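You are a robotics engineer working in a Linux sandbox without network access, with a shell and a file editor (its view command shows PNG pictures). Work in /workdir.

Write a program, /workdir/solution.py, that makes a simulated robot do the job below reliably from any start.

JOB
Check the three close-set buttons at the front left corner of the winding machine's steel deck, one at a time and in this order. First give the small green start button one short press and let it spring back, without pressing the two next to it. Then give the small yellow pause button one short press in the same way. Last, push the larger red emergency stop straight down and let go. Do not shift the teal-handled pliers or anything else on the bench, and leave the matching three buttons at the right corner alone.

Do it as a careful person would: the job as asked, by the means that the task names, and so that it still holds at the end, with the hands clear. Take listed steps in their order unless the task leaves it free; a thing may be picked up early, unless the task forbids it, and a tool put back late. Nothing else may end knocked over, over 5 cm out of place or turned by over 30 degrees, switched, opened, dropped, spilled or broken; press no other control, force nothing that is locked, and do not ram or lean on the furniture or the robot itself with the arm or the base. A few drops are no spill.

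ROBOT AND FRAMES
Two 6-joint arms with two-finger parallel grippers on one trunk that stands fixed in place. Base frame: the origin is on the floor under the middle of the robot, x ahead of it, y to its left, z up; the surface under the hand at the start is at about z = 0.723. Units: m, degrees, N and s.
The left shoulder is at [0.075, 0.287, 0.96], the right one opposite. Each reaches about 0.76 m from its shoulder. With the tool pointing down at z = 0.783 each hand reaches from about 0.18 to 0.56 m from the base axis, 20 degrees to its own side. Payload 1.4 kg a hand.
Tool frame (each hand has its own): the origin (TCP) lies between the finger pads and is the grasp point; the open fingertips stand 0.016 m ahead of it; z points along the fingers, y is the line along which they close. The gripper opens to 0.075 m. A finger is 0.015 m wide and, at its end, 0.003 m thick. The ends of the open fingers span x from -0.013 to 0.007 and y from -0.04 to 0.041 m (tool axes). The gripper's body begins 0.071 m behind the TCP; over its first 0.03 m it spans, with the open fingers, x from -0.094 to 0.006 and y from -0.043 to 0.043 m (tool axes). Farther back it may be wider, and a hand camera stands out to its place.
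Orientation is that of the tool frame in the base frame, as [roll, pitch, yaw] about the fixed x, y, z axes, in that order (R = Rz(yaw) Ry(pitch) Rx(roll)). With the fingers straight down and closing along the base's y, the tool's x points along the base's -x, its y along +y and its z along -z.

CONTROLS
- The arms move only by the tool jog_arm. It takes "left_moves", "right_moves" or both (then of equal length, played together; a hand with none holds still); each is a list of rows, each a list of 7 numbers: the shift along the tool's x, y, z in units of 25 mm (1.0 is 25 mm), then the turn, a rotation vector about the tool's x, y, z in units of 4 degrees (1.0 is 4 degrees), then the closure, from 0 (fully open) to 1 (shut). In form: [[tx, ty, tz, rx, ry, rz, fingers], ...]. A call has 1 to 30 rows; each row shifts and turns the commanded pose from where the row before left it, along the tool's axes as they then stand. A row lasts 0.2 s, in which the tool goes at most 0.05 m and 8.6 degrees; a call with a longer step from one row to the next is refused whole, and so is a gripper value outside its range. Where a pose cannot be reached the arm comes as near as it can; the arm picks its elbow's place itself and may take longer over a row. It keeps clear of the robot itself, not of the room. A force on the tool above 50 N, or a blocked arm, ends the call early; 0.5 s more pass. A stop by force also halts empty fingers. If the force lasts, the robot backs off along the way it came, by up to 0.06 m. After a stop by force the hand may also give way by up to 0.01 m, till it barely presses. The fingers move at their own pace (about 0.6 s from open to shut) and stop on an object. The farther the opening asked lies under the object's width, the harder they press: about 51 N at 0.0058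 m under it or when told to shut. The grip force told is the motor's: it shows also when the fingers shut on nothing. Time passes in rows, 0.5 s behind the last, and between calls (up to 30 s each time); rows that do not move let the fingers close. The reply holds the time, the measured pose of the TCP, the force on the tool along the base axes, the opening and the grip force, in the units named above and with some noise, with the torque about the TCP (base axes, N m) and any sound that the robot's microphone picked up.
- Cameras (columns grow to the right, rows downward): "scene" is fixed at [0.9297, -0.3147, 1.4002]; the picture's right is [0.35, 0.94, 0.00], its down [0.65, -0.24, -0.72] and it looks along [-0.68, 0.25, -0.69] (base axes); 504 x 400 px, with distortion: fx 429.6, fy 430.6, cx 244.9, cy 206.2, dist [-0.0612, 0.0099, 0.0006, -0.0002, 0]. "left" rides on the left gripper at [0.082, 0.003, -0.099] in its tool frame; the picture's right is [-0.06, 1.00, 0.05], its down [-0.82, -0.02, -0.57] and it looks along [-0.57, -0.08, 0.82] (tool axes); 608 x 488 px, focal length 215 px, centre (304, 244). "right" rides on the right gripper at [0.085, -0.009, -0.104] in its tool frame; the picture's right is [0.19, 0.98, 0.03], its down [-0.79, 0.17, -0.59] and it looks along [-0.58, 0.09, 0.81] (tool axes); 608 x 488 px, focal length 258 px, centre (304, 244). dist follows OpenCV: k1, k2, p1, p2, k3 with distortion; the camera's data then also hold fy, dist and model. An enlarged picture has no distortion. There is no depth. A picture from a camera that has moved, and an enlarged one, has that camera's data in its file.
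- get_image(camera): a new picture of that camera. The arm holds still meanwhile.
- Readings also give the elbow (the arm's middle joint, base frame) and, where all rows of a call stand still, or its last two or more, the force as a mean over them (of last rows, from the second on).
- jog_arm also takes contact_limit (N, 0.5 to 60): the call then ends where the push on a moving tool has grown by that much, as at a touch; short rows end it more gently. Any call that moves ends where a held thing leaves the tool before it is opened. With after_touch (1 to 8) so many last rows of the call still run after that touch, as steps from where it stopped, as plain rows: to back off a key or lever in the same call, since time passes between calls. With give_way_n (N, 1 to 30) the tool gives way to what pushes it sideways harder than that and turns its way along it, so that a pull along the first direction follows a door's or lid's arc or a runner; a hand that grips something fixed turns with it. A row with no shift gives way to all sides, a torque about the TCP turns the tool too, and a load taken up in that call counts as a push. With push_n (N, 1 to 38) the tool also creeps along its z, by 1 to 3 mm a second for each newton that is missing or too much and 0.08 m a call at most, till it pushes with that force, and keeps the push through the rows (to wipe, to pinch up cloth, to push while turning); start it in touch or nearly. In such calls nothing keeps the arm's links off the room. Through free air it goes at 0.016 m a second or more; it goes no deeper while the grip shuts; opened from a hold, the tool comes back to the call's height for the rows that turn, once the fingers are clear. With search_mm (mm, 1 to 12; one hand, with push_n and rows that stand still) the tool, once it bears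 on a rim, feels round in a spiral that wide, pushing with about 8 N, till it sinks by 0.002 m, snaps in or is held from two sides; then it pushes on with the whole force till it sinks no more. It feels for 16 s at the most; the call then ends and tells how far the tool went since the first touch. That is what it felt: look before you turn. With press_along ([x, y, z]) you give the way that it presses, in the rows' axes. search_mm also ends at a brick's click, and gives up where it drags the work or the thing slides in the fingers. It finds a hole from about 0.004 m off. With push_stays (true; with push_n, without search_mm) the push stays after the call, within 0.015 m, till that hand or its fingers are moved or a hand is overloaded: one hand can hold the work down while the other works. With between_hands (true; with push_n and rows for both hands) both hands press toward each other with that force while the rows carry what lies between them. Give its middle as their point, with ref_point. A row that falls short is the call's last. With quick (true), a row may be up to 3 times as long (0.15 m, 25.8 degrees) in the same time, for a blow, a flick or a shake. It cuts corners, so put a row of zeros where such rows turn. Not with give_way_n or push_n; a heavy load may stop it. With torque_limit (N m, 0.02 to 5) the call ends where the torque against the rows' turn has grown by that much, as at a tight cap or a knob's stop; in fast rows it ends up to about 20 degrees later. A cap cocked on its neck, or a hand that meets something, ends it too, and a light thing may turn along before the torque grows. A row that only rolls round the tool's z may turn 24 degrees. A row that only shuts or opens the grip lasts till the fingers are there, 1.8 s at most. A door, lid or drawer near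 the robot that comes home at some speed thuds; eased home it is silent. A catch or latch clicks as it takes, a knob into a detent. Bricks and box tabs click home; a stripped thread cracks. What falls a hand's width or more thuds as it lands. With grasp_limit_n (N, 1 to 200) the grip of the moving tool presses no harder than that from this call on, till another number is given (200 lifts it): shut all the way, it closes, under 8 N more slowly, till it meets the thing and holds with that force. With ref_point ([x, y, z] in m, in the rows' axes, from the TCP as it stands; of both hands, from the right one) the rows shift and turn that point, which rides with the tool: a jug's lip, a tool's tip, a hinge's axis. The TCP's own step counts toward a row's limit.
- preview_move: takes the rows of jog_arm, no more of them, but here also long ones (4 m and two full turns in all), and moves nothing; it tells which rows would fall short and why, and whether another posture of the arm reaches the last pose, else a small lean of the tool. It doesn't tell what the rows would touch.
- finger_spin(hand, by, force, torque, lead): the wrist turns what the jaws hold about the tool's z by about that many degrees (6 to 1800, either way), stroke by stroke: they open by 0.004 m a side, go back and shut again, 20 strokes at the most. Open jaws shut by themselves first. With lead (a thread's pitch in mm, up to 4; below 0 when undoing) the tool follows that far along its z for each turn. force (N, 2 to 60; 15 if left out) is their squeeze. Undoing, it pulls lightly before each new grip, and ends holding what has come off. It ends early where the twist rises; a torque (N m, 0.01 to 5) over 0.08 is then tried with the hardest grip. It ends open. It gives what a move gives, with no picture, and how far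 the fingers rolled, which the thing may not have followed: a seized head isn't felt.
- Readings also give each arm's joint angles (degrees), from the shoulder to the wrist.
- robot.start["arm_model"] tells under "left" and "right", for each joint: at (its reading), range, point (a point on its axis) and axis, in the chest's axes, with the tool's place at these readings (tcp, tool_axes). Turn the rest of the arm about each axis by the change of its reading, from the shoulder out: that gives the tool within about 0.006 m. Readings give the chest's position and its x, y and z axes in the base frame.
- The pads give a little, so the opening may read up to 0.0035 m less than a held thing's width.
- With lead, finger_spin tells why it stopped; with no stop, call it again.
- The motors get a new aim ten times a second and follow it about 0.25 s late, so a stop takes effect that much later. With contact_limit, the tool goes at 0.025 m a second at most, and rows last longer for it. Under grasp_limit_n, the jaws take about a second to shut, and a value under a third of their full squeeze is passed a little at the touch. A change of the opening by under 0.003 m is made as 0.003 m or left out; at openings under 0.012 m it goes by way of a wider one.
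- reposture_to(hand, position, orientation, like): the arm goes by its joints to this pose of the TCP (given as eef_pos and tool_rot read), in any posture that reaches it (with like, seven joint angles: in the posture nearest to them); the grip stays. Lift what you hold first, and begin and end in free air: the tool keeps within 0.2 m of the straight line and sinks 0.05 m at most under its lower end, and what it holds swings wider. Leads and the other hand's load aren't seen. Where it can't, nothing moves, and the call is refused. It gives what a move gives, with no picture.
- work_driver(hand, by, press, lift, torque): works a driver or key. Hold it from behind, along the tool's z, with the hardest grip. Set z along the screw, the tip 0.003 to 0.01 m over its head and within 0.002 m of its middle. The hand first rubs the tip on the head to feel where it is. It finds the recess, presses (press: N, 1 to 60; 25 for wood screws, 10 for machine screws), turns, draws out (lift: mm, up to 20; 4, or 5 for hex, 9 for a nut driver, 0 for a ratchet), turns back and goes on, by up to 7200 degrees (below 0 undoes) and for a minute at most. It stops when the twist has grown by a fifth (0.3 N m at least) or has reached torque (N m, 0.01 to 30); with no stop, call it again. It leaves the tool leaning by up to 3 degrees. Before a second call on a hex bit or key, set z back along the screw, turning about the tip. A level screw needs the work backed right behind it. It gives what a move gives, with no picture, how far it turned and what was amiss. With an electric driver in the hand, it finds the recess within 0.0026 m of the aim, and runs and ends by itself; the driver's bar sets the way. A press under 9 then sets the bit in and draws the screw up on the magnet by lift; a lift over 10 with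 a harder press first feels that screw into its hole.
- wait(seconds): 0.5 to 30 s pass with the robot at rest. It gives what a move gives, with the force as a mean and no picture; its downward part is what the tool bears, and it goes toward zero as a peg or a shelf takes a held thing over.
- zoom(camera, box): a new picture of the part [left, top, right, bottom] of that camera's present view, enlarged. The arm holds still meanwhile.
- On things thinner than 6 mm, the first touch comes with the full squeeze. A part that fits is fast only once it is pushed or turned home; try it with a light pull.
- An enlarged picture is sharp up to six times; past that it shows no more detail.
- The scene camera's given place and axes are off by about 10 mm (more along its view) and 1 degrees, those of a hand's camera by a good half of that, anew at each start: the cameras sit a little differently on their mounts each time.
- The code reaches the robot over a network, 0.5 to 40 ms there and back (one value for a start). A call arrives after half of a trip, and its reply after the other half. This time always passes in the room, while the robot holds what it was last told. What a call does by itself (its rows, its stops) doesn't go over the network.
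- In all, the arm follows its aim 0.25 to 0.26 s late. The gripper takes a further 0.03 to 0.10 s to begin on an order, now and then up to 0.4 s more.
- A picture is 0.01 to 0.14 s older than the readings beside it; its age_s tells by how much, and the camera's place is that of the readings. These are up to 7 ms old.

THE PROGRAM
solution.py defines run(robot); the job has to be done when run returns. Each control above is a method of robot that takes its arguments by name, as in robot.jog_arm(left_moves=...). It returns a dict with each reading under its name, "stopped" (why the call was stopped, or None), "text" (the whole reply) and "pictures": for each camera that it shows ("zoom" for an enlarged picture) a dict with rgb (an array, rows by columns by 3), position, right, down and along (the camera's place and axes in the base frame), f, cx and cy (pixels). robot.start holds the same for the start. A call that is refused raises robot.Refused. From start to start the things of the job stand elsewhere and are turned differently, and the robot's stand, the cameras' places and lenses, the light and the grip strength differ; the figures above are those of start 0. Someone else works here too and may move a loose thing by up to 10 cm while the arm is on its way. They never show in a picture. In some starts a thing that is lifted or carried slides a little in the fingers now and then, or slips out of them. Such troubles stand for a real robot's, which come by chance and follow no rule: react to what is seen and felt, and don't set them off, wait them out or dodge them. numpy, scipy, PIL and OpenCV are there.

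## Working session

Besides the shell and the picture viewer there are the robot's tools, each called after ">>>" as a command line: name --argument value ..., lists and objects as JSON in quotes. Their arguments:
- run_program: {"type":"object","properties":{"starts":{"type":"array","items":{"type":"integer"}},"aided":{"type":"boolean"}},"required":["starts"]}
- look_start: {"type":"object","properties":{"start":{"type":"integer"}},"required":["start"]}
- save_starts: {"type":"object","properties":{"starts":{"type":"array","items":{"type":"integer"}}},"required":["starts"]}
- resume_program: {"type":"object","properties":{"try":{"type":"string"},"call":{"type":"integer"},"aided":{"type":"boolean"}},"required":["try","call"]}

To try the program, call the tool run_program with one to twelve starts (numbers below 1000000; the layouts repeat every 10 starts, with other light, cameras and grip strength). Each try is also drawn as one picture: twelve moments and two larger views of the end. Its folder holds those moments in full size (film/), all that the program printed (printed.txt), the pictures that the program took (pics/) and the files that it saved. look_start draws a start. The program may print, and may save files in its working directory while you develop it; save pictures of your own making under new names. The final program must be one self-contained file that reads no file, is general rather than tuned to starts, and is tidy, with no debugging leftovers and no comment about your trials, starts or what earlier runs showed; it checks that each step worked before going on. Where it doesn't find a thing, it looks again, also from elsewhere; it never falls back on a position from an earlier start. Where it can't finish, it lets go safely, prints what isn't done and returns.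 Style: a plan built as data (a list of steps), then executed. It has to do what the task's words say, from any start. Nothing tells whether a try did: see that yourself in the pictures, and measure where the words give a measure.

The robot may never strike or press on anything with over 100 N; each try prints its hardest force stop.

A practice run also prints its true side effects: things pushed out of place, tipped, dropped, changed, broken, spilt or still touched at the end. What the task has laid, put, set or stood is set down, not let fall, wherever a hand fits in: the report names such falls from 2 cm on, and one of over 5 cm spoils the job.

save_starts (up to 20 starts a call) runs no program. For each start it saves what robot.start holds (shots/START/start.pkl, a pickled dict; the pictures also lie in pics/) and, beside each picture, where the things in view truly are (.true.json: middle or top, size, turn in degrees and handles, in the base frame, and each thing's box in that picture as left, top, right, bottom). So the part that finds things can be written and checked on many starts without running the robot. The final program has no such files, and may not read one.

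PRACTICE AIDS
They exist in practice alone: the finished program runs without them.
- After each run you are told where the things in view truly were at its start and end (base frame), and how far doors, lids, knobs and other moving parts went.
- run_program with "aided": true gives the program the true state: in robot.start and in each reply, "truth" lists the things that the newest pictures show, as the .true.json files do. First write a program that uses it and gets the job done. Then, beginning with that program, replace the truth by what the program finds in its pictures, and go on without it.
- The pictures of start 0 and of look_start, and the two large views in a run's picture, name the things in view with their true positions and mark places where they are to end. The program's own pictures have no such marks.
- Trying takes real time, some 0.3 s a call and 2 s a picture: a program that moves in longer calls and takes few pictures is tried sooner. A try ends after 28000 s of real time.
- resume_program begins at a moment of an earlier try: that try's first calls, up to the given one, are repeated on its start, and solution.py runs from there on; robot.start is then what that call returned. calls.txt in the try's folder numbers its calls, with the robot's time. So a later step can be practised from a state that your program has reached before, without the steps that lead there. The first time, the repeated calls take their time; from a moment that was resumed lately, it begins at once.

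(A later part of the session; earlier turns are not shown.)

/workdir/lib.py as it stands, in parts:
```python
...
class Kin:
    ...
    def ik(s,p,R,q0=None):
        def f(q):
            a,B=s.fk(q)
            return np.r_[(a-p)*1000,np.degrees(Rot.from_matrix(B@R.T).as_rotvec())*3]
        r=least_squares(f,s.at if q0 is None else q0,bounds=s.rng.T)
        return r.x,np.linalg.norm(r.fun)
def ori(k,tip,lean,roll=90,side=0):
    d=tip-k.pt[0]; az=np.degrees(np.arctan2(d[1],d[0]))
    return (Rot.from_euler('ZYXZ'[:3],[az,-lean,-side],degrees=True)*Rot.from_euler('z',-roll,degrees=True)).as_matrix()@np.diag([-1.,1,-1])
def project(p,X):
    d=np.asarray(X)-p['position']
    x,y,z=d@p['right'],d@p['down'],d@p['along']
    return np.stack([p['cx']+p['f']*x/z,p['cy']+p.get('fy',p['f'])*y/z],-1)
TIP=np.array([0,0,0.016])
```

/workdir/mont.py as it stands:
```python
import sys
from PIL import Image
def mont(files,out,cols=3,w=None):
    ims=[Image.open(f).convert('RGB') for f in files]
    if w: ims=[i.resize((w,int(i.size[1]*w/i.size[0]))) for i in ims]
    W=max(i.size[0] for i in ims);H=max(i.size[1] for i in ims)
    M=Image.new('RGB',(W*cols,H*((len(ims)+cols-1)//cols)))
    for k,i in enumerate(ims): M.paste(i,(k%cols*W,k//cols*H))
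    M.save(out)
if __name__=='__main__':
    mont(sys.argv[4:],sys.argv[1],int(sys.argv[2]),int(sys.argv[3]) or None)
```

```bash
cd /workdir && cat > hand.py <<'E'
LOG=[]
class Hand:
    def __init__(s,robot,side):
        s.r=robot;s.side=side;s.k=Kin(robot.start,side);s.last=robot.start
        s.cp,s.cR=s.pose();s.grip=0
    def pose(s):
        return np.array(s.last[s.side+'_eef_pos']),Rot.from_euler('xyz',s.last[s.side+'_tool_rot'],degrees=True).as_matrix()
    def tip(s):
        p,R=s.pose();return p+R@TIP
    def q(s): return np.array(s.last[s.side+'_joint angles'])[s.k.idx]
    def rows(s,p,R,step=0.03,turn=7,n=None):
        rv=Rot.from_matrix(s.cR.T@R).as_rotvec()
        n=n or max(1,int(np.ceil(max(np.linalg.norm(p-s.cp)/step,np.degrees(np.linalg.norm(rv))/turn))))
        d=(p-s.cp)/n;out=[]
        for i in range(n):
            out.append([*(s.cR.T@d/0.025),*(np.degrees(rv)/n/4),s.grip])
            s.cR=s.cR@Rot.from_rotvec(rv/n).as_matrix();s.cp=s.cp+d
        return [[float(v) for v in r] for r in out]
    def send(s,rows,tag='',**kw):
        for i in range(0,len(rows),30):
            s.last=s.r.jog_arm(**{s.side+'_moves':rows[i:i+30]},**kw)
        s.show(tag)
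    def show(s,tag):
        p,R=s.pose()
        extra=[l for l in s.last['text'].split('\n') if not l.startswith(('time','left_','right_','chest','left joints','right joints'))]
        qc,_=s.k.ik(s.cp,s.cR,np.clip(s.q(),s.k.rng[:,0]+.1,s.k.rng[:,1]-.1))
        print(f"{tag:8s} t={s.last['time']} tip",np.round(s.tip()*1000,1),'err',np.round((s.tip()-s.cp-s.cR@TIP)*1000,1),'dq',np.round(s.q()-qc,1),'F',s.last[s.side+'_wrist_force'],s.last.get(s.side+'_mean force',''),s.last['stopped'] or '',extra or '',[t['now'] for t in s.last.get('truth',[]) if t['name'].startswith('left') and 'now' in t])
    def go(s,tip,R,tag='',**kw):
        s.send(s.rows(tip-R@TIP,R,**kw),tag)
    def shift(s,d,**kw):
        return s.rows(s.cp+np.array(d),s.cR,**kw)
    def still(s,n): return [[0,0,0,0,0,0,s.grip]]*n
    def pic(s,tag,cam=None,box=None):
        cam=cam or s.side
        r=s.r.zoom(camera=cam,box=[int(b) for b in box]) if box is not None else s.r.get_image(camera=cam)
        p=list(r['pictures'].values())[0]
        LOG.append(dict(tag=tag,cam=cam,pic=p,pose=s.pose(),q=s.q(),truth=r.get('truth'),gap=s.last[s.side+'_finger_gap']))
        return p
def choose(k,pts,roll,side,qmin=48):
    for lean in range(0,70,1):
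        R=ori(k,np.mean(pts,0),lean,roll,side)
        res=[k.ik(p-R@TIP,R) for p in pts]
        if all(e<0.5 and q[2]>qmin for q,e in res): break
    print('lean',lean)
    return R
E
cat > exp.py <<'E'
def run(robot):
    s=robot.start
    T={t['name']:t for t in s['truth']}
    G=np.array(T['left start button']['centre'])+[0,0,0.007]
    Y=np.array(T['left pause button']['centre'])+[0,0,0.007]
    E=np.array(T['left emergency stop head']['centre'])+[0,0,0.006]
    L=Hand(robot,'left');Rr=Hand(robot,'right')
    if Rr.cp[1]>-0.28: Rr.send(Rr.shift([0,-0.3-Rr.cp[1],0.0]),'park')
    L.pic('open',box=[152,122,456,366])
    R=choose(L.k,[G,Y,E],90,8)
    up=np.array([0,0,1.])
    L.grip=1
    L.go(np.r_[L.tip()[:2],max(L.tip()[2],G[2]+0.16)],L.cR,'rise')
    L.go(G+[-0.08,0.12,0.16],R,'stage')
    c=project(s['pictures']['scene'],E);sbox=[c[0]-42,c[1]-38,c[0]+42,c[1]+28]
    box=[152,122,456,366]
    L.pic('stage')
    print('G',G,'Y',Y,'E',E)
    for h in (0.14,0.08,0.04):
        L.go(G+[0,0.03,h],R,f'h{h}');L.pic(f'h{h}',box=box)
    for name,B,lim in (('G',G,8),('Y',Y,14),('E',E,25)):
        L.go(B+0.04*up,R,name+'40');
        for h in (0.025,0.015,0.008):
            L.send(L.shift(B+h*up-L.tip(),step=0.005)+L.still(2),name+str(h))
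        L.pic(name+'hov',box=box);L.pic(name+'hov','scene',sbox)
        for i in range(9 if name!='E' else 12):
            L.send(L.shift([0,0,-0.004],n=1)+L.still(3),name+f'p{i}')
            if i in (4,8): L.pic(name+f'p{i}',box=box);L.pic(name+f'p{i}','scene',sbox)
        L.go(B+0.04*up,R,name+'40');
    L.go(G+[-0.08,0.12,0.16],R,'stage')
    L.pic('end','scene',sbox)
    pickle.dump(LOG,open('log.pkl','wb'))
    print('.\n'*1500)
E
cat lib.py hand.py exp.py > solution.py; sed -i "s/print('.\\\\n'\*1500)/print(' '*3000)/" exp.py solution.py; tail -2 solution.py
```

```text
    pickle.dump(LOG,open('log.pkl','wb'))
    print(' '*3000)
```

>>> run_program --starts '[9,1]' --aided true

```text
start 9: the program ran to its end; ended at 74 s after 76 calls; force stops 0; side effects: none; picture: runs/003_start9/film.png
truly, at the start (base frame, m): left start button middle [0.472, -0.074, 0.711], slid to -0.0 (shut 0.0, open 0.004); left pause button middle [0.473, -0.02, 0.711], slid to -0.0 (shut 0.0, open 0.004); left emergency stop middle [0.497, -0.047, 0.72], slid to -0.0 (shut 0.0, open 0.005); cutting pliers middle [0.595, -0.052, 0.707], turned -87.0 degrees; wound stator middle [0.539, -0.228, 0.833], turned 130.0 degrees; grey spool stand middle [0.54, -0.253, 0.748], turned -92.0 degrees; left emergency stop head middle [0.497, -0.047, 0.724], turned to -0.0 degrees (shut 0.0, open 45.0); small green screwdriver middle [0.436, -0.406, 0.71], turned 75.0 degrees; slot liner middle [0.692, -0.36, 0.892], turned -78.0 degrees; orange wedge dish middle [0.552, -0.401, 0.707], turned -94.0 degrees; slot liner middle [0.716, -0.356, 0.892], turned -72.0 degrees; slot liner middle [0.693, -0.404, 0.892], turned -96.0 degrees; cutting pliers handle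 middle [0.615, -0.051, 0.707], turned to -0.0 degrees (shut 0.0, open -28.0); long hex key middle [0.501, -0.481, 0.704], turned -175.0 degrees; short hex key middle [0.502, -0.489, 0.703], turned -149.0 degrees; left wire guide carriage middle [0.709, -0.183, 0.758], slid to 0.0 (shut 0.0, open 0.028)
truly, at the end (base frame, m): left start button middle [0.472, -0.074, 0.711], slid to -0.0 (shut 0.0, open 0.004); left pause button middle [0.473, -0.02, 0.711], slid to -0.0 (shut 0.0, open 0.004); left emergency stop middle [0.497, -0.047, 0.72], slid to -0.0 (shut 0.0, open 0.005); cutting pliers middle [0.595, -0.052, 0.707], turned -87.0 degrees; wound stator middle [0.539, -0.228, 0.833], turned 130.0 degrees; left emergency stop head middle [0.497, -0.047, 0.724], turned to -0.0 degrees (shut 0.0, open 45.0); grey spool stand middle [0.54, -0.253, 0.748], turned -92.0 degrees; small green screwdriver middle [0.436, -0.406, 0.71], turned 75.0 degrees; cutting pliers handle middle [0.615, -0.051, 0.707], turned to -0.0 degrees (shut 0.0, open -28.0); orange wedge dish middle [0.552, -0.401, 0.707], turned -94.0 degrees; long hex key middle [0.501, -0.481, 0.704], turned -175.0 degrees; slot liner middle [0.692, -0.36, 0.892], turned -78.0 degrees; right start button middle [0.455, -0.517, 0.711], slid to -0.0 (shut 0.0, open 0.004); short hex key middle [0.502, -0.489, 0.703], turned -149.0 degrees; slot liner middle [0.693, -0.404, 0.892], turned -96.0 degrees; rusty wound stator middle [0.536, -0.511, 0.758], turned -160.0 degrees
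truly, parts that move: left start button slides from 0 (shut) to 4 (open) mm: -0 at the start, -0 to 3.4 on the way, -0 at the end; left pause button slides from 0 (shut) to 4 (open) mm: -0 at the start, -0 to 1.7 on the way, -0 at the end; left emergency stop slides from 0 (shut) to 5 (open) mm: -0 at the start, -0 to 0.7 on the way, -0 at the end; left emergency stop head turns from 0 (shut) to 45 (open) degrees: -0 at the start, -0 to -0 on the way, -0 at the end; cutting pliers handle turns from 0 (shut) to -28 (open) degrees: -0 at the start, -0 to -0 on the way, -0 at the end; left wire guide carriage slides from 0 (shut) to 28 (open) mm: 0 at the start, 0 to 0 on the way, 0 at the end; right start button slides from 0 (shut) to 4 (open) mm: -0 at the start, -0 to -0 on the way, -0 at the end; right emergency stop head turns from 0 (shut) to 45 (open) degrees: -0 at the start, -0 to -0 on the way, -0 at the end

start 1: the program ran to its end; ended at 74 s after 75 calls; force stops 0; side effects: none; picture: runs/003_start1/film.png
truly, at the start (base frame, m): left start button middle [0.649, -0.039, 0.83], slid to -0.0 (shut 0.0, open 0.004); left pause button middle [0.641, 0.023, 0.83], slid to -0.0 (shut 0.0, open 0.004); left emergency stop middle [0.673, -0.003, 0.84], slid to -0.0 (shut 0.0, open 0.005); cutting pliers middle [0.717, 0.0, 0.825], turned -86.0 degrees; dark paint tin middle [0.577, -0.251, 0.926], turned -97.0 degrees; insulation sheet middle [0.565, -0.26, 1.037], its own corners [[0.483, -0.211, 1.034], [0.537, -0.351, 1.034], [0.647, -0.309, 1.034], [0.593, -0.169, 1.036]], 100% lying open; paint tin lid middle [0.577, -0.251, 1.035], turned -97.0 degrees; small green screwdriver middle [0.647, -0.408, 0.828], turned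 119.0 degrees; left emergency stop head middle [0.673, -0.003, 0.845], turned to -0.0 degrees (shut 0.0, open 45.0)
truly, at the end (base frame, m): left start button middle [0.649, -0.039, 0.83], slid to -0.0 (shut 0.0, open 0.004); left pause button middle [0.641, 0.023, 0.83], slid to -0.0 (shut 0.0, open 0.004); left emergency stop middle [0.673, -0.003, 0.84], slid to -0.0 (shut 0.0, open 0.005); cutting pliers middle [0.717, 0.0, 0.825], turned -86.0 degrees; left emergency stop head middle [0.673, -0.003, 0.845], turned to -0.0 degrees (shut 0.0, open 45.0); cutting pliers handle middle [0.74, 0.001, 0.825], turned to -0.0 degrees (shut 0.0, open -28.0); dark paint tin middle [0.577, -0.251, 0.926], turned -97.0 degrees; insulation sheet middle [0.565, -0.26, 1.037], its own corners [[0.483, -0.211, 1.034], [0.537, -0.351, 1.034], [0.647, -0.309, 1.034], [0.593, -0.169, 1.036]], 100% lying open; paint tin lid middle [0.577, -0.251, 1.035], turned -97.0 degrees; wound stator middle [0.751, -0.203, 0.971], turned 137.0 degrees; small green screwdriver middle [0.647, -0.408, 0.828], turned 119.0 degrees; grey spool stand middle [0.756, -0.232, 0.873], turned -84.0 degrees; left wire guide carriage middle [0.938, -0.124, 0.884], slid to 0.0 (shut 0.0, open 0.032)
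truly, parts that move: left start button slides from 0 (shut) to 4 (open) mm: -0 at the start, -0 to 2.1 on the way, -0 at the end; left pause button slides from 0 (shut) to 4 (open) mm: -0 at the start, -0 to 3.4 on the way, -0 at the end; left emergency stop slides from 0 (shut) to 5 (open) mm: -0 at the start, -0 to 1.4 on the way, -0 at the end; left emergency stop head turns from 0 (shut) to 45 (open) degrees: -0 at the start, -0 to -0 on the way, -0 at the end; cutting pliers handle turns from 0 (shut) to -28 (open) degrees: -0 at the start, -0 to -0 on the way, -0 at the end; left wire guide carriage slides from 0 (shut) to 32 (open) mm: 0 at the start, 0 to 0 on the way, 0 at the end; left chuck screw turns from 0 (shut) to 360 (open) degrees: 0 at the start, 0 to 0 on the way, 0 at the end; left chuck turns from 0 (shut) to 360 (open) degrees: -0 at the start, -0 to 44.3 on the way, 44.3 at the end
```

```bash
cd /workdir && grep -v '^ *$' runs/003_start9/printed.txt | sed 's/  */ /g; s/\[ /[/g' | cut -c1-210
```

```text
park t=1.4 tip [366.1 -300.3 942.8] err [0. -0.3 -2.2] dq [0. 0.6 -0.2 0.2 0.2 0.3] F [3.8, 0.6, 0.8] [-0.0, -0.0, -0.0, -0.0]
lean 10
rise t=2.9 tip [265.1 58.4 945.8] err [0.1 0. 0. ] dq [-0. 0.1 -0.1 0. -0.1 -0. ] F [-0.3, 0.4, -0.3] [0.17, -0.02, 0.12] [-0.0, -0.0, -0.0, -0.0]
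stage t=7.2 tip [393.6 46. 883.3] err [1.6 -0. 5.3] dq [0.1 -0.3 -0.7 0.7 0.4 0.4] F [1.3, -2.1, 1.5] [-0.0, -0.0, -0.0, -0.0]
G [0.472 -0.074 0.718] Y [0.473 -0.02 0.718] E [0.497 -0.047 0.73 ]
h0.14 t=8.8 tip [473.8 -40.8 863.1] err [1.8 3.2 5.1] dq [-0.3 -1. 0.7 -0.1 0.2 -0.3] F [-9.9, 8.7, -2.4] [-0.0, -0.0, -0.0, -0.0, 0.0, 0.0]
h0.08 t=10.0 tip [474.3 -43.5 806.8] err [2.3 0.5 8.8] dq [-0.1 -1.1 0.1 0.2 0.2 -0.2] F [-0.2, -0.3, 1.6] [-0.0, -0.0, -0.0, -0.0, 0.0, 0.0]
h0.04 t=10.9 tip [475.3 -44.5 765. ] err [3.3 -0.5 7. ] dq [-0.1 -0.7 -0.2 0.2 0.2 -0.1] F [1.0, -1.9, 2.1] [-0.0, -0.0, -0.0, -0.0, 0.0, 0.0]
G40 t=11.7 tip [473.8 -71.7 761.1] err [1.8 2.3 3.1] dq [-0.4 -0.9 1. -0.5 -0.2 -0.4] F [-7.9, 7.7, 1.3] [-0.0, -0.0, -0.0, -0.0, 0.0, 0.0]
G0.025 t=13.4 tip [472.3 -76.8 747.6] err [2.1 -0.6 7.8] dq [-0.2 -1. 0.3 0. -0.2 -0.3] F [-1.2, 1.2, 1.2] [-1.8, 2.31, 1.44] [-0.0, -0.0, -0.0, -0.0, 0.0, 0.0]
G0.015 t=15.0 tip [471.7 -75.2 734. ] err [1.8 -1.8 8.8] dq [-0.1 -1. -0.1 0.3 -0.2 -0.2] F [-1.8, 1.2, 1.5] [-1.65, 1.85, 1.9] [-0.0, -0.0, -0.0, -0.0, 0.0, 0.0]
G0.008 t=16.3 tip [470.6 -73.5 724.9] err [0.4 -1.3 7.7] dq [0. -1. 0.1 0.3 -0.2 -0. ] F [-2.0, 1.9, 1.6] [-2.82, 2.58, 1.78] [-0.0, -0.0, -0.0, -0.0, 0.0, 0.0]
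Gp0 t=17.7 tip [470.1 -73.4 720.3] err [-0. -1.2 7.1] dq [0. -1.1 0.7 -0. -0.2 -0. ] F [-2.5, 2.7, 0.7] [-1.24, 1.48, 1.2] [-0.0, -0.0, -0.0, -0.0, 0.0, 0.0]
Gp1 t=19.1 tip [471.1 -73.3 717.2] err [0.9 -1.2 8. ] dq [-0.1 -1.3 0.7 -0. -0.2 -0. ] F [-0.4, 0.7, 1.6] [-0.15, 0.52, 1.49] [-0.0, -0.0, -0.0, -0.0, 0.0, 0.0]
Gp2 t=20.4 tip [470.4 -73.1 714.6] err [0.3 -0.9 9.4] dq [0. -1.3 0.5 0.5 -0.2 -0. ] F [-6.1, 4.5, 3.3] [-6.19, 5.64, 3.65] [0.0004, -0.0, -0.0, -0.0, 0.0, 0.0]
Gp3 t=21.7 tip [470.2 -73.5 714.4] err [-0. -1.3 13.2] dq [0. -1.8 0.5 0.9 -0.2 0.1] F [-3.8, 4.2, 4.8] [-4.1, 3.72, 4.18] [0.0004, -0.0, -0.0, -0.0, 0.0, 0.0]
Gp4 t=23.1 tip [469.8 -73.6 713.9] err [-0.3 -1.4 16.7] dq [0. -2.1 0.3 1.4 -0.2 0.2] F [-6.3, 5.6, 4.9] [-6.85, 7.0, 5.49] [0.0009, -0.0, -0.0, -0.0, 0.0, 0.0]
Gp5 t=24.4 tip [470. -73.3 712.9] err [-0.1 -1.1 19.7] dq [0. -2.6 0.5 1.7 -0.2 0.2] F [-5.4, 5.1, 6.6] [-5.34, 4.84, 6.23] [0.0014, -0.0, -0.0, -0.0, 0.0, 0.0]
Gp6 t=25.8 tip [470.1 -73.1 711.9] err [-0. -1. 22.7] dq [0. -2.7 0. 2.5 -0.2 0.2] F [-6.0, 4.9, 7.3] [-6.71, 6.03, 8.17] ['heard: click'] [0.0023, -0.0, -0.0, -0.0, 0.0, -0.0]
Gp7 t=27.1 tip [470.3 -73. 710.8] err [0.2 -0.8 25.6] dq [0. -3. -0.1 2.9 0. 0.2] F [-5.0, 5.3, 8.6] [-6.28, 5.77, 8.71] [0.0034, -0.0, -0.0, -0.0, 0.0, -0.0]
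Gp8 t=28.5 tip [470.3 -72.9 710.7] err [0.2 -0.7 29.5] dq [0. -3.5 0.1 3.3 0. 0.2] F [-5.3, 5.1, 9.7] [-5.59, 4.78, 9.75] [0.0034, -0.0, -0.0, -0.0, 0.0, -0.0]
G40 t=29.8 tip [467.2 -71.1 747.9] err [-4.8 2.9 -10.1] dq [0.1 0.7 0.8 -0.3 0. 0.2] F [-5.7, 5.1, -1.2] [-0.0, -0.0, -0.0, -0.0, 0.0, -0.0]
Y40 t=30.7 tip [470.4 -17. 751.9] err [-2.6 3. -6.1] dq [0.1 0.4 0.4 -0.1 0.5 0.4] F [7.2, -6.6, -2.0] [-0.0, -0.0, -0.0, -0.0, 0.0, -0.0]
Y0.025 t=32.0 tip [474.8 -20.4 754.8] err [-0.7 2.6 5.7] dq [0. -1.1 0.9 0.1 0.4 0.4] F [-4.4, 3.6, 1.8] [-5.92, 4.62, 1.42] [-0.0, -0.0, -0.0, -0.0, 0.0, 21.8]
Y0.015 t=34.0 tip [476.3 -23.3 735.6] err [2.6 -0.7 8.3] dq [0. -0.9 -0.2 0.5 0.5 0.3] F [-0.6, 0.2, 1.4] [-1.03, 0.89, 1.71] [-0.0, -0.0, -0.0, -0.0, 0.0, 21.8]
Y0.008 t=35.5 tip [473.1 -20.1 725.5] err [2.7 -0.8 7.9] dq [0.1 -0.8 -0.3 0.4 0.5 0.3] F [0.1, 0.4, 1.4] [1.15, -1.14, 1.51] [-0.0, -0.0, -0.0, -0.0, 0.0, 21.8]
Yp0 t=36.9 tip [473.3 -19.8 722.7] err [2.9 -0.6 9.1] dq [-0. -1.1 -0. 0.3 0.5 0.3] F [0.0, -0.6, 1.2] [0.12, -0.16, 1.57] [-0.0, -0.0, -0.0, -0.0, 0.0, 21.8]
Yp1 t=38.2 tip [472.6 -18.8 717. ] err [2.1 0.5 7.3] dq [-0. -0.9 0.1 0.5 0.5 0.3] F [-2.4, 1.4, 1.1] [-2.48, 1.85, 2.3] [-0.0, -0.0, -0.0, -0.0, 0.0, 21.8]
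Yp2 t=39.6 tip [473.2 -19.5 714.3] err [2.8 -0.2 8.7] dq [-0. -1.1 0. 0.4 0.5 0.3] F [-0.6, 0.5, 3.0] [-1.05, 0.5, 2.9] [-0.0, -0.0, -0.0, -0.0, 0.0, 44.3]
Yp3 t=40.9 tip [473.1 -19.6 714.1] err [2.7 -0.3 12.5] dq [-0. -1.6 0. 0.9 0.5 0.3] F [-2.9, 2.3, 3.5] [-3.51, 2.92, 4.03] [-0.0, -0.0, -0.0, -0.0, 0.0, 44.3]
Yp4 t=42.2 tip [473. -19.7 713.9] err [2.6 -0.4 16.3] dq [0.1 -2. 0.1 1.3 0.5 0.3] F [-3.6, 2.8, 5.2] [-4.43, 3.62, 5.31] [-0.0, -0.0, -0.0, -0.0, 0.0, 44.3]
Yp5 t=43.6 tip [473.2 -19.3 713.7] err [2.8 -0. 20.1] dq [-0. -2.5 0.1 1.8 0.5 0.3] F [-3.0, 2.4, 6.6] [-3.62, 2.87, 6.89] [-0.0, -0.0, -0.0, -0.0, 0.0, 44.3]
Yp6 t=45.0 tip [472.8 -20. 712.6] err [2.4 -0.7 23. ] dq [0.1 -2.8 0.1 2.1 0.5 0.3] F [-5.3, 4.3, 7.5] [-7.73, 5.95, 9.08] [-0.0, 0.0008, -0.0, -0.0, 0.0, 44.3]
Yp7 t=46.3 tip [473.1 -20. 712.1] err [2.7 -0.7 26.4] dq [0.1 -3.3 0.1 2.6 0.5 0.3] F [-6.8, 5.7, 9.3] [-7.46, 5.49, 10.16] [-0.0, 0.0013, -0.0, -0.0, 0.0, 44.3]
Yp8 t=47.7 tip [472.8 -19.9 711.5] err [2.4 -0.6 29.8] dq [0.1 -3.8 0.2 3. 0.5 0.3] F [-7.5, 4.7, 9.7] [-6.75, 5.03, 10.9] [-0.0, 0.0017, -0.0, -0.0, 0.0, 44.3]
Y40 t=48.9 tip [470.5 -16.2 749. ] err [-2.5 3.8 -9. ] dq [0. 0.9 0.1 0. 0.6 0.3] F [0.1, -0.6, -3.0] [-0.0, -0.0, -0.0, -0.0, 0.0, 44.3]
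E40 t=49.9 tip [499. -44.7 774.3] err [2. 2.3 4.3] dq [-0.2 -0.7 0.5 -0.1 0.5 -0.1] F [-10.8, 10.1, -0.1] [-0.0, -0.0, -0.0, -0.0, 0.0, 44.3]
E0.025 t=51.6 tip [497.1 -49.3 759.7] err [2.1 -0. 9. ] dq [0. -1.2 0.5 0. 0.5 -0.1] F [0.5, 1.3, 1.9] [-0.76, 1.74, 1.84] [-0.0, -0.0, -0.0, -0.0, 0.0, 44.3]
E0.015 t=53.2 tip [496.5 -47.7 746.4] err [1.6 -0.7 10.4] dq [0.1 -1.5 0.8 -0.1 0.5 0.1] F [0.0, -0.6, 1.0] [1.27, -0.61, 1.51] [-0.0, -0.0, -0.0, -0.0, 0.0, 44.3]
E0.008 t=54.5 tip [495.6 -46.5 734.8] err [0.2 -0.2 7.2] dq [0.2 -1.3 1. -0.3 0.5 0.2] F [1.8, -0.6, 1.5] [0.66, -0.48, 1.49] [-0.0, -0.0, -0.0, -0.0, 0.0, 44.3]
Ep0 t=55.9 tip [496.1 -46.3 732.1] err [0.7 -0. 8.5] dq [0.2 -1.3 0.9 -0. 0.5 0.2] F [-1.1, 2.1, 1.8] [-1.65, 0.96, 1.89] [-0.0, -0.0, -0.0, -0.0, 0.0, 44.3]
Ep1 t=57.2 tip [495.8 -46.1 730.6] err [0.4 0.1 11. ] dq [0.1 -1.6 0.8 0.4 0.5 0.2] F [-2.6, 1.6, 3.0] [-2.64, 1.94, 2.63] [-0.0, -0.0, -0.0, -0.0, 0.0, 44.3]
Ep2 t=58.6 tip [495.7 -46.1 730.4] err [0.3 0.1 14.8] dq [0.2 -2. 0.7 0.9 0.5 0.2] F [-3.3, 2.1, 3.6] [-2.7, 2.2, 4.06] [-0.0, -0.0, -0.0, -0.0, 0.0, 44.3]
Ep3 t=59.9 tip [495.7 -46.2 730.2] err [0.3 0. 18.6] dq [0.2 -2.4 0.6 1.4 0.5 0.2] F [-4.2, 3.6, 5.1] [-4.24, 3.64, 5.33] [-0.0, -0.0, -0.0, -0.0, 0.0, 44.3]
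Ep4 t=61.3 tip [495.8 -46.2 730.1] err [0.4 0. 22.5] dq [0.2 -2.9 0.6 1.9 0.5 0.2] F [-5.3, 4.5, 6.6] [-5.44, 4.64, 6.5] [-0.0, -0.0, -0.0, -0.0, 0.0, 44.3]
Ep5 t=62.7 tip [495.8 -46.2 729.9] err [0.4 0. 26.3] dq [0.2 -3.3 0.6 2.3 0.5 0.2] F [-6.0, 4.8, 7.5] [-6.51, 4.95, 8.23] [-0.0, -0.0, -0.0, -0.0, 0.0, 44.3]
Ep6 t=64.0 tip [495.8 -46.2 729.6] err [0.4 0. 30. ] dq [0.2 -3.8 0.6 2.7 0.5 0.2] F [-8.4, 5.8, 9.1] [-8.31, 7.02, 9.23] [-0.0, -0.0, -0.0, -0.0, 0.0, 44.3]
Ep7 t=65.3 tip [495.5 -45.9 729.3] err [0.1 0.3 33.7] dq [0.2 -4.2 0.6 3.2 0.5 0.3] F [-8.6, 7.9, 10.1] [-10.07, 8.13, 10.87] [-0.0, -0.0, -0.0, -0.0, 0.0, 44.3]
Ep8 t=66.7 tip [495.6 -45.9 729.1] err [0.2 0.3 37.5] dq [0.2 -4.6 0.4 3.8 0.5 0.5] F [-9.4, 6.7, 10.9] [-10.37, 8.42, 12.21] [-0.0, -0.0, -0.0, -0.0, 0.0, 44.3]
Ep9 t=68.1 tip [495.7 -45.8 728.9] err [0.2 0.5 41.3] dq [0.2 -5. 0.3 4.3 0.6 0.6] F [-9.7, 7.8, 13.8] [-10.48, 8.32, 13.26] [-0.0, -0.0, 0.0, -0.0, 0.0, 44.3]
Ep10 t=69.4 tip [495.9 -45.6 728.6] err [0.5 0.7 45. ] dq [0.2 -5.3 0.3 4.7 0.8 0.7] F [-6.8, 5.7, 13.6] [-6.49, 4.84, 13.64] [-0.0, -0.0, 0.0005, -0.0, 0.0, 44.3]
Ep11 t=70.8 tip [495.9 -45.5 728.2] err [0.5 0.7 48.6] dq [0.3 -5.8 0.4 5.1 0.9 0.7] F [-8.0, 6.0, 16.2] [-8.32, 6.47, 15.02] [-0.0, -0.0, 0.0007, -0.0, 0.0, 44.3]
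E40 t=72.1 tip [493.1 -43.4 756.8] err [-3.9 3.6 -13.2] dq [0.2 1.5 -0.1 -0.1 0.8 0.5] F [-0.6, 0.4, -2.7] [-0.0, -0.0, -0.0, -0.0, 0.0, 44.3]
stage t=73.8 tip [393.1 44.6 876.8] err [1.1 -1.4 -1.2] dq [0.4 0.4 -0.1 -0.4 0.7 0.6] F [4.2, -4.5, 0.7] [-0.0, -0.0, -0.0, -0.0]
```

```bash
cd /workdir && python3 mont.py pics/a.png 6 330 $(ls runs/003_start9/pics/*.png | tail -n +5)
```

```text
(no output)
```

View /workdir/pics/a.png

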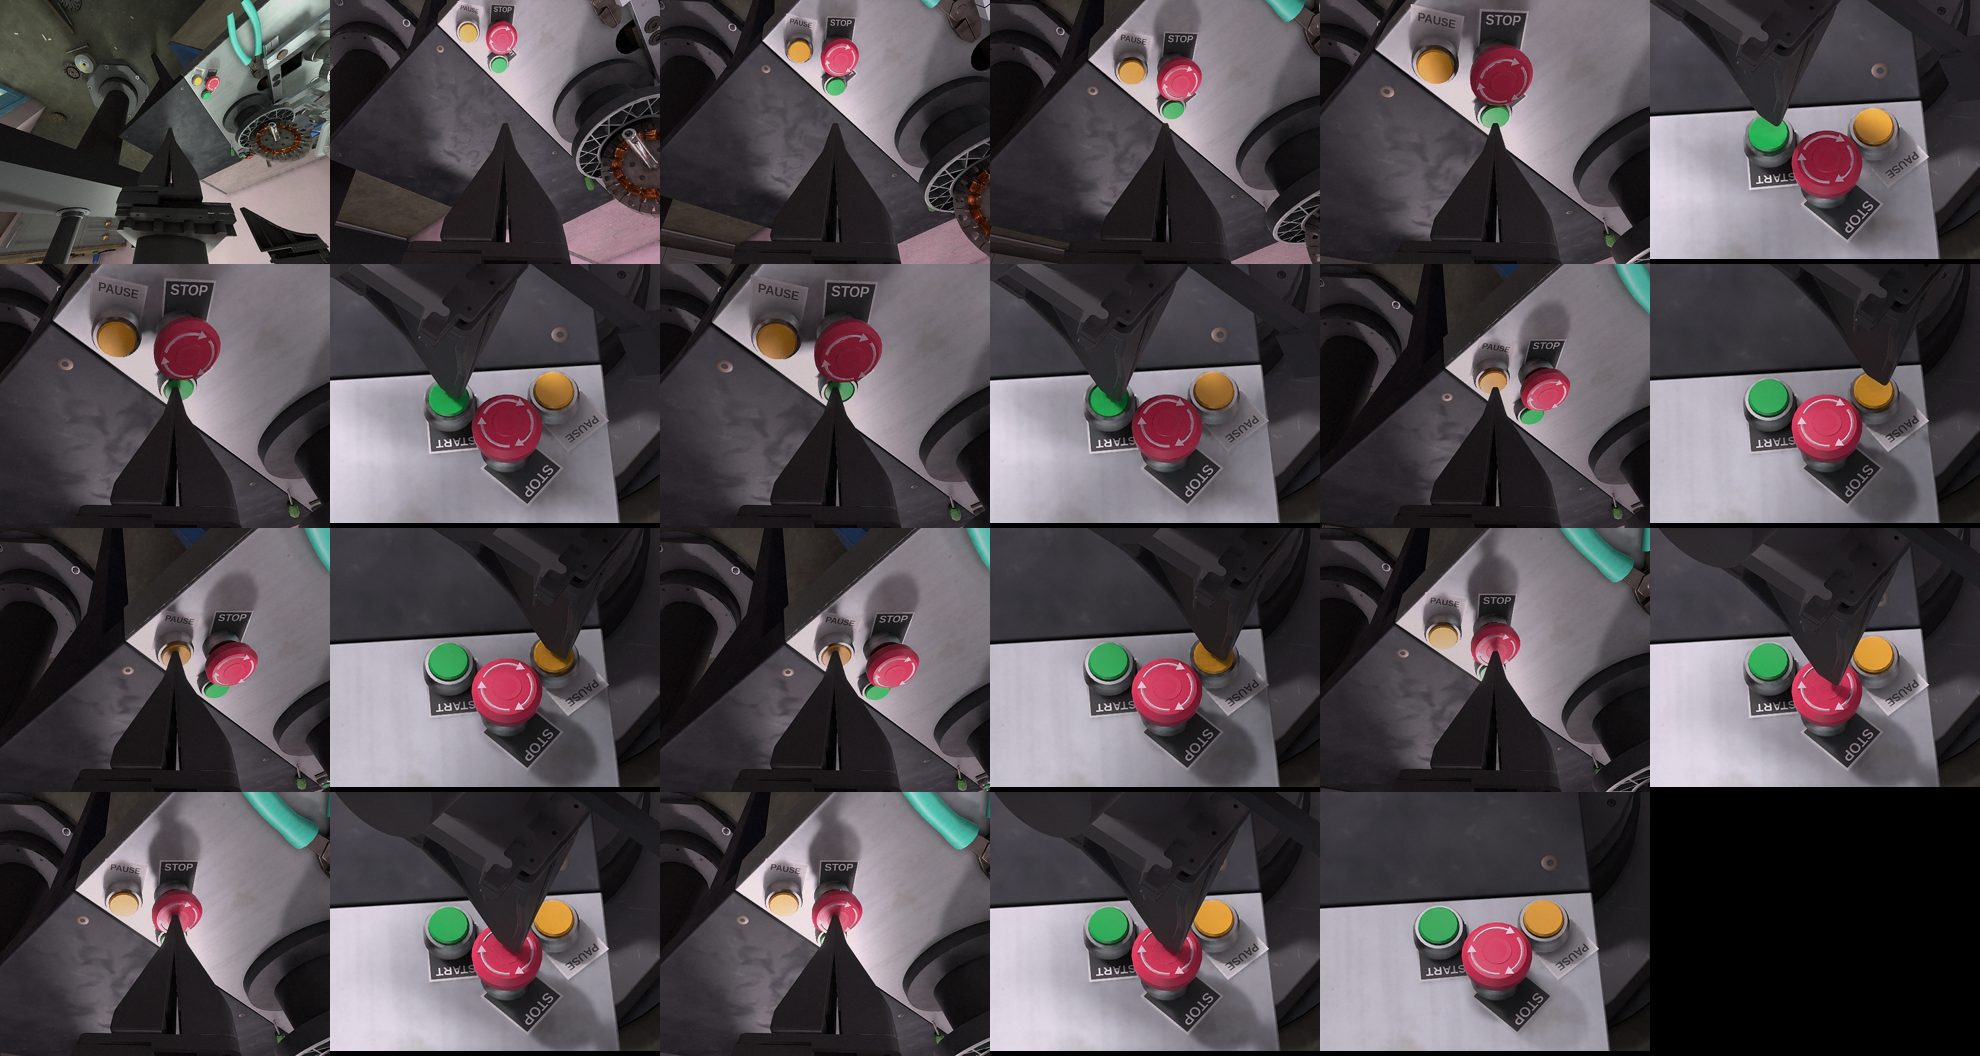

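```bash
cd /workdir && grep -v '^ *$' runs/003_start1/printed.txt | sed 's/  */ /g; s/\[ /[/g; s/-0.0,/0,/g' | grep -E "lean|^G |Gp|Yp|Ep(3|7|11)" | cut -c1-200; python3 - <<'E'
import pickle
for s in (9,1):
    L=pickle.load(open(f'runs/003_start{s}/log.pkl','rb'))
    prev=None
    for l in L:
        x=[(t['name'],t['now']) for t in l['truth'] if 'now' in t and abs(t['now'])>0 and 'button' not in t['name'] and 'emerg' not in t['name']]
        if x!=prev: print(s,l['tag'],l['cam'],x)
        prev=x
    print({t['name']:t['centre'] for l in L for t in l['truth'] if 'now' in t})
E
```

```text
lean 43
G [0.649 -0.039 0.837] Y [0.641 0.023 0.837] E [0.673 -0.003 0.851]
Gp0 t=18.2 tip [650.1 -40. 846.1] err [2. -0.2 10.7] dq [-0.1 -0.5 -1. 1.1 -0.3 -0.2] F [-0.4, 0.7, 1.2] [-0.43, 0.53, 2.14] [0, 0, 0, 0, 0.0, 0.0, -0.0]
Gp1 t=19.5 tip [650.1 -40.2 845. ] err [2. -0.4 13.6] dq [-0.1 -0.8 -1.2 1.4 -0.2 -0.2] F [-1.8, 1.2, 1.7] [-2.75, 1.95, 2.88] [0, 0, 0, 0, 0.0, 0.0, -0.0]
Gp2 t=20.9 tip [650.1 -40.5 844.7] err [2. -0.7 17.3] dq [-0. -1. -1.5 2. -0. -0.2] F [-1.0, 1.5, 3.7] [-0.4, 0.46, 3.94] [0, 0, 0, 0, 0.0, 0.0, -0.0]
Gp3 t=22.2 tip [650.8 -40. 843.2] err [2.7 -0.2 19.8] dq [-0. -1.4 -1.5 2.1 0.4 -0.2] F [0.7, -0.4, 5.7] [0.04, -0.02, 5.73] [0.0009, 0, 0, 0, 0.0, 0.0, -0.0]
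Gp4 t=23.6 tip [651.1 -39.5 842.5] err [3. 0.3 23. ] dq [-0. -1.6 -1.6 2.4 0.6 -0.1] F [0.5, -0.7, 7.1] [0.78, -0.89, 6.59] [0.0013, 0, 0, 0, 0.0, 0.0, -0.0]
Gp5 t=25.0 tip [651.4 -39. 842.1] err [3.3 0.8 26.7] dq [0.1 -2. -1.7 2.8 0.9 0. ] F [-2.4, 0.9, 6.6] [-3.45, 2.26, 6.98] [0.0013, 0, 0, 0, 0.0, 0.0, -0.0]
Gp6 t=26.3 tip [651.4 -39.1 841.1] err [3.3 0.7 29.7] dq [0.1 -2.3 -1.8 3.1 1. 0. ] F [-2.3, 1.1, 7.4] [-0.71, 0.01, 8.24] [0.0021, 0, 0, 0, 0.0, 0.0, -0.0]
Gp7 t=27.7 tip [651.3 -39.2 840.9] err [3.2 0.6 33.5] dq [0.1 -2.6 -2. 3.6 1.1 0. ] F [-4.2, 3.0, 8.6] [-5.22, 2.56, 9.04] [0.002, 0, 0, 0, 0.0, 0.0, -0.0]
Gp8 t=29.0 tip [651.6 -38.9 840.7] err [3.5 0.9 37.3] dq [0.1 -3. -2.1 4. 1.1 0. ] F [-5.2, 3.3, 9.6] [-5.25, 2.43, 9.94] [0.0021, 0, 0, 0, 0.0, 0.0, -0.0]
Yp0 t=37.3 tip [642.6 22.8 849. ] err [2. -1.7 10.2] dq [0.2 -0.6 -0.9 0.9 0.3 0.2] F [-0.1, -0.4, 1.9] [0.54, -0.6, 2.44] [0, 0, 0, 0, 0.0, 0.0, 21.9]
Yp1 t=38.6 tip [642.7 22.7 844.6] err [2. -1.8 9.8] dq [0.2 -0.5 -0.9 0.9 0.3 0.2] F [-0.4, -0.9, 1.6] [-0.36, -0.51, 2.59] [0, 0, 0, 0, 0.0, 0.0, 21.9]
Yp2 t=40.0 tip [642.8 22.9 844.2] err [2.1 -1.6 13.4] dq [0.2 -0.9 -1.2 1.5 0.3 0.1] F [-1.3, 0.8, 2.6] [-1.46, 0.48, 3.2] [0, 0, 0, 0, 0.0, 0.0, 44.3]
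Yp3 t=41.3 tip [642.8 22.6 843.6] err [2.2 -1.9 16.8] dq [0.2 -1.3 -1.3 1.9 0.3 0.2] F [-2.2, -0.1, 4.8] [-2.2, 0.87, 4.59] [0, 0.0002, 0, 0, 0.0, 0.0, 44.3]
Yp4 t=42.6 tip [643.1 22.6 843. ] err [2.4 -1.9 20.3] dq [0.2 -1.6 -1.4 2.2 0.3 0.2] F [-2.8, 1.5, 5.6] [-3.04, 0.83, 5.74] [0, 0.0006, 0, 0, 0.0, 0.0, 44.3]
Yp5 t=44.1 tip [642.9 22.7 842.2] err [2.2 -1.8 23.4] dq [0.2 -2. -1.4 2.5 0.3 0.2] F [-3.7, 1.9, 6.9] [-3.87, 1.45, 6.52] [0, 0.001, 0, 0, 0.0, 0.0, 44.3]
Yp6 t=45.4 tip [643.1 22.5 841.1] err [2.4 -2. 26.3] dq [0.2 -2.3 -1.5 2.8 0.3 0.2] F [-4.9, 3.1, 7.6] [-5.1, 2.01, 7.74] [0, 0.0018, 0, 0, 0.0, 0.0, 44.3]
Yp7 t=46.8 tip [643. 22.5 839.2] err [2.3 -2. 28.4] dq [0.2 -2.6 -1.2 2.7 0.3 0.2] F [-4.3, 1.5, 8.2] [-4.9, 1.62, 8.86] ['heard: click'] [0, 0.0034, 0, 0, 0.0, 0.0, 44.3]
Yp8 t=48.1 tip [643. 22.6 838.8] err [2.3 -1.9 32. ] dq [0.2 -3.1 -1.3 3.3 0.3 0.2] F [-9.7, 3.8, 9.7] [-10.78, 4.37, 9.8] [0, 0.0034, 0, 0, 0.0, 0.0, 44.3]
Ep3 t=60.4 tip [674.2 -2.3 861.9] err [3.7 0.5 26.4] dq [-0.1 -1.4 -2.9 3.5 0.3 -0.3] F [1.2, -0.9, 8.2] [0.83, -0.63, 8.69] [0, 0, 0, 0, 0.0, 0.0, 44.3]
Ep7 t=65.8 tip [674.7 -2. 860.6] err [4.2 0.8 41.2] dq [0. -2.8 -3.2 4.8 0.8 -0.2] F [-1.3, -0.6, 11.9] [-1.65, 0.35, 12.52] [0, 0, 0.0002, 0, 0.0, 0.0, 44.3]
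Ep11 t=71.3 tip [674.5 -1.9 858.2] err [4. 0.9 54.8] dq [0. -4.2 -3.4 6.2 1.2 0. ] F [-7.1, 2.4, 14.5] [-6.94, 2.47, 15.18] [0, 0, 0.0014, 0, 0.0, 0.0, 44.3]
9 open left []
9 Yhov left [('left chuck', 21.8)]
9 Yp4 left [('left chuck', 44.3)]
9 end scene []
{'left start button': [0.472, -0.074, 0.711], 'left pause button': [0.473, -0.02, 0.711], 'left emergency stop': [0.497, -0.047, 0.72], 'right start button': [0.455, -0.517, 0.711], 'left emergency stop head': [0.497, -0.047, 0.724], 'right emergency stop head': [0.478, -0.544, 0.724], 'cutting pliers handle': [0.615, -0.051, 0.707], 'left wire guide carriage': [0.709, -0.183, 0.758], 'left chuck': [0.743, -0.184, 0.749]}
1 open left []
1 Yhov left [('left chuck', 21.9)]
1 Yp4 left [('left chuck', 44.3)]
1 end scene []
{'left start button': [0.649, -0.039, 0.83], 'left pause button': [0.641, 0.023, 0.83], 'left emergency stop': [0.673, -0.003, 0.84], 'left emergency stop head': [0.673, -0.003, 0.845], 'cutting pliers handle': [0.74, 0.001, 0.825], 'left wire guide carriage': [0.938, -0.124, 0.884], 'left chuck screw': [0.962, -0.138, 0.881], 'left chuck': [0.977, -0.12, 0.874]}
```

View /workdir/runs/003_start1/film.png

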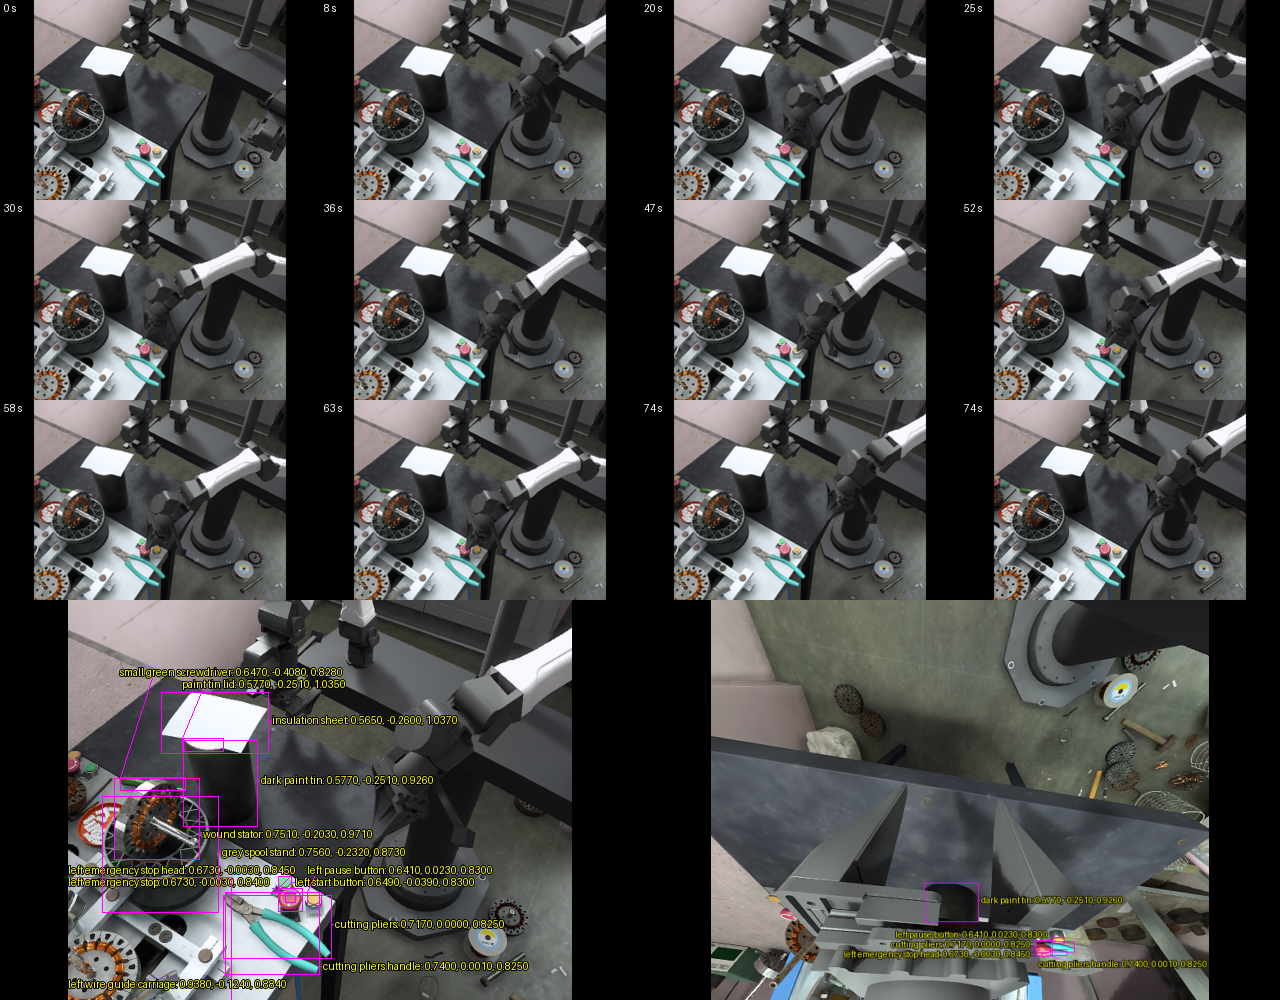

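```bash
cd /workdir && python3 - <<'E'
import pickle,cv2,numpy as np
from PIL import Image
L=pickle.load(open(f'runs/003_start1/log.pkl','rb'))
ims=[]
for tag in ('Ghov','Gp8','Yhov','Yp8','Ep8'):
    col=[]
    for l in L:
        if l['tag']==tag:
            im=l['pic']['rgb']
            if l['cam']=='left': im=im[90:330,154:454]
            col.append(cv2.resize(im,(400,320),interpolation=cv2.INTER_CUBIC))
    ims.append(np.vstack(col))
Image.fromarray(np.hstack(ims)).save('pics/a.png')
E
```

```text
(no output)
```

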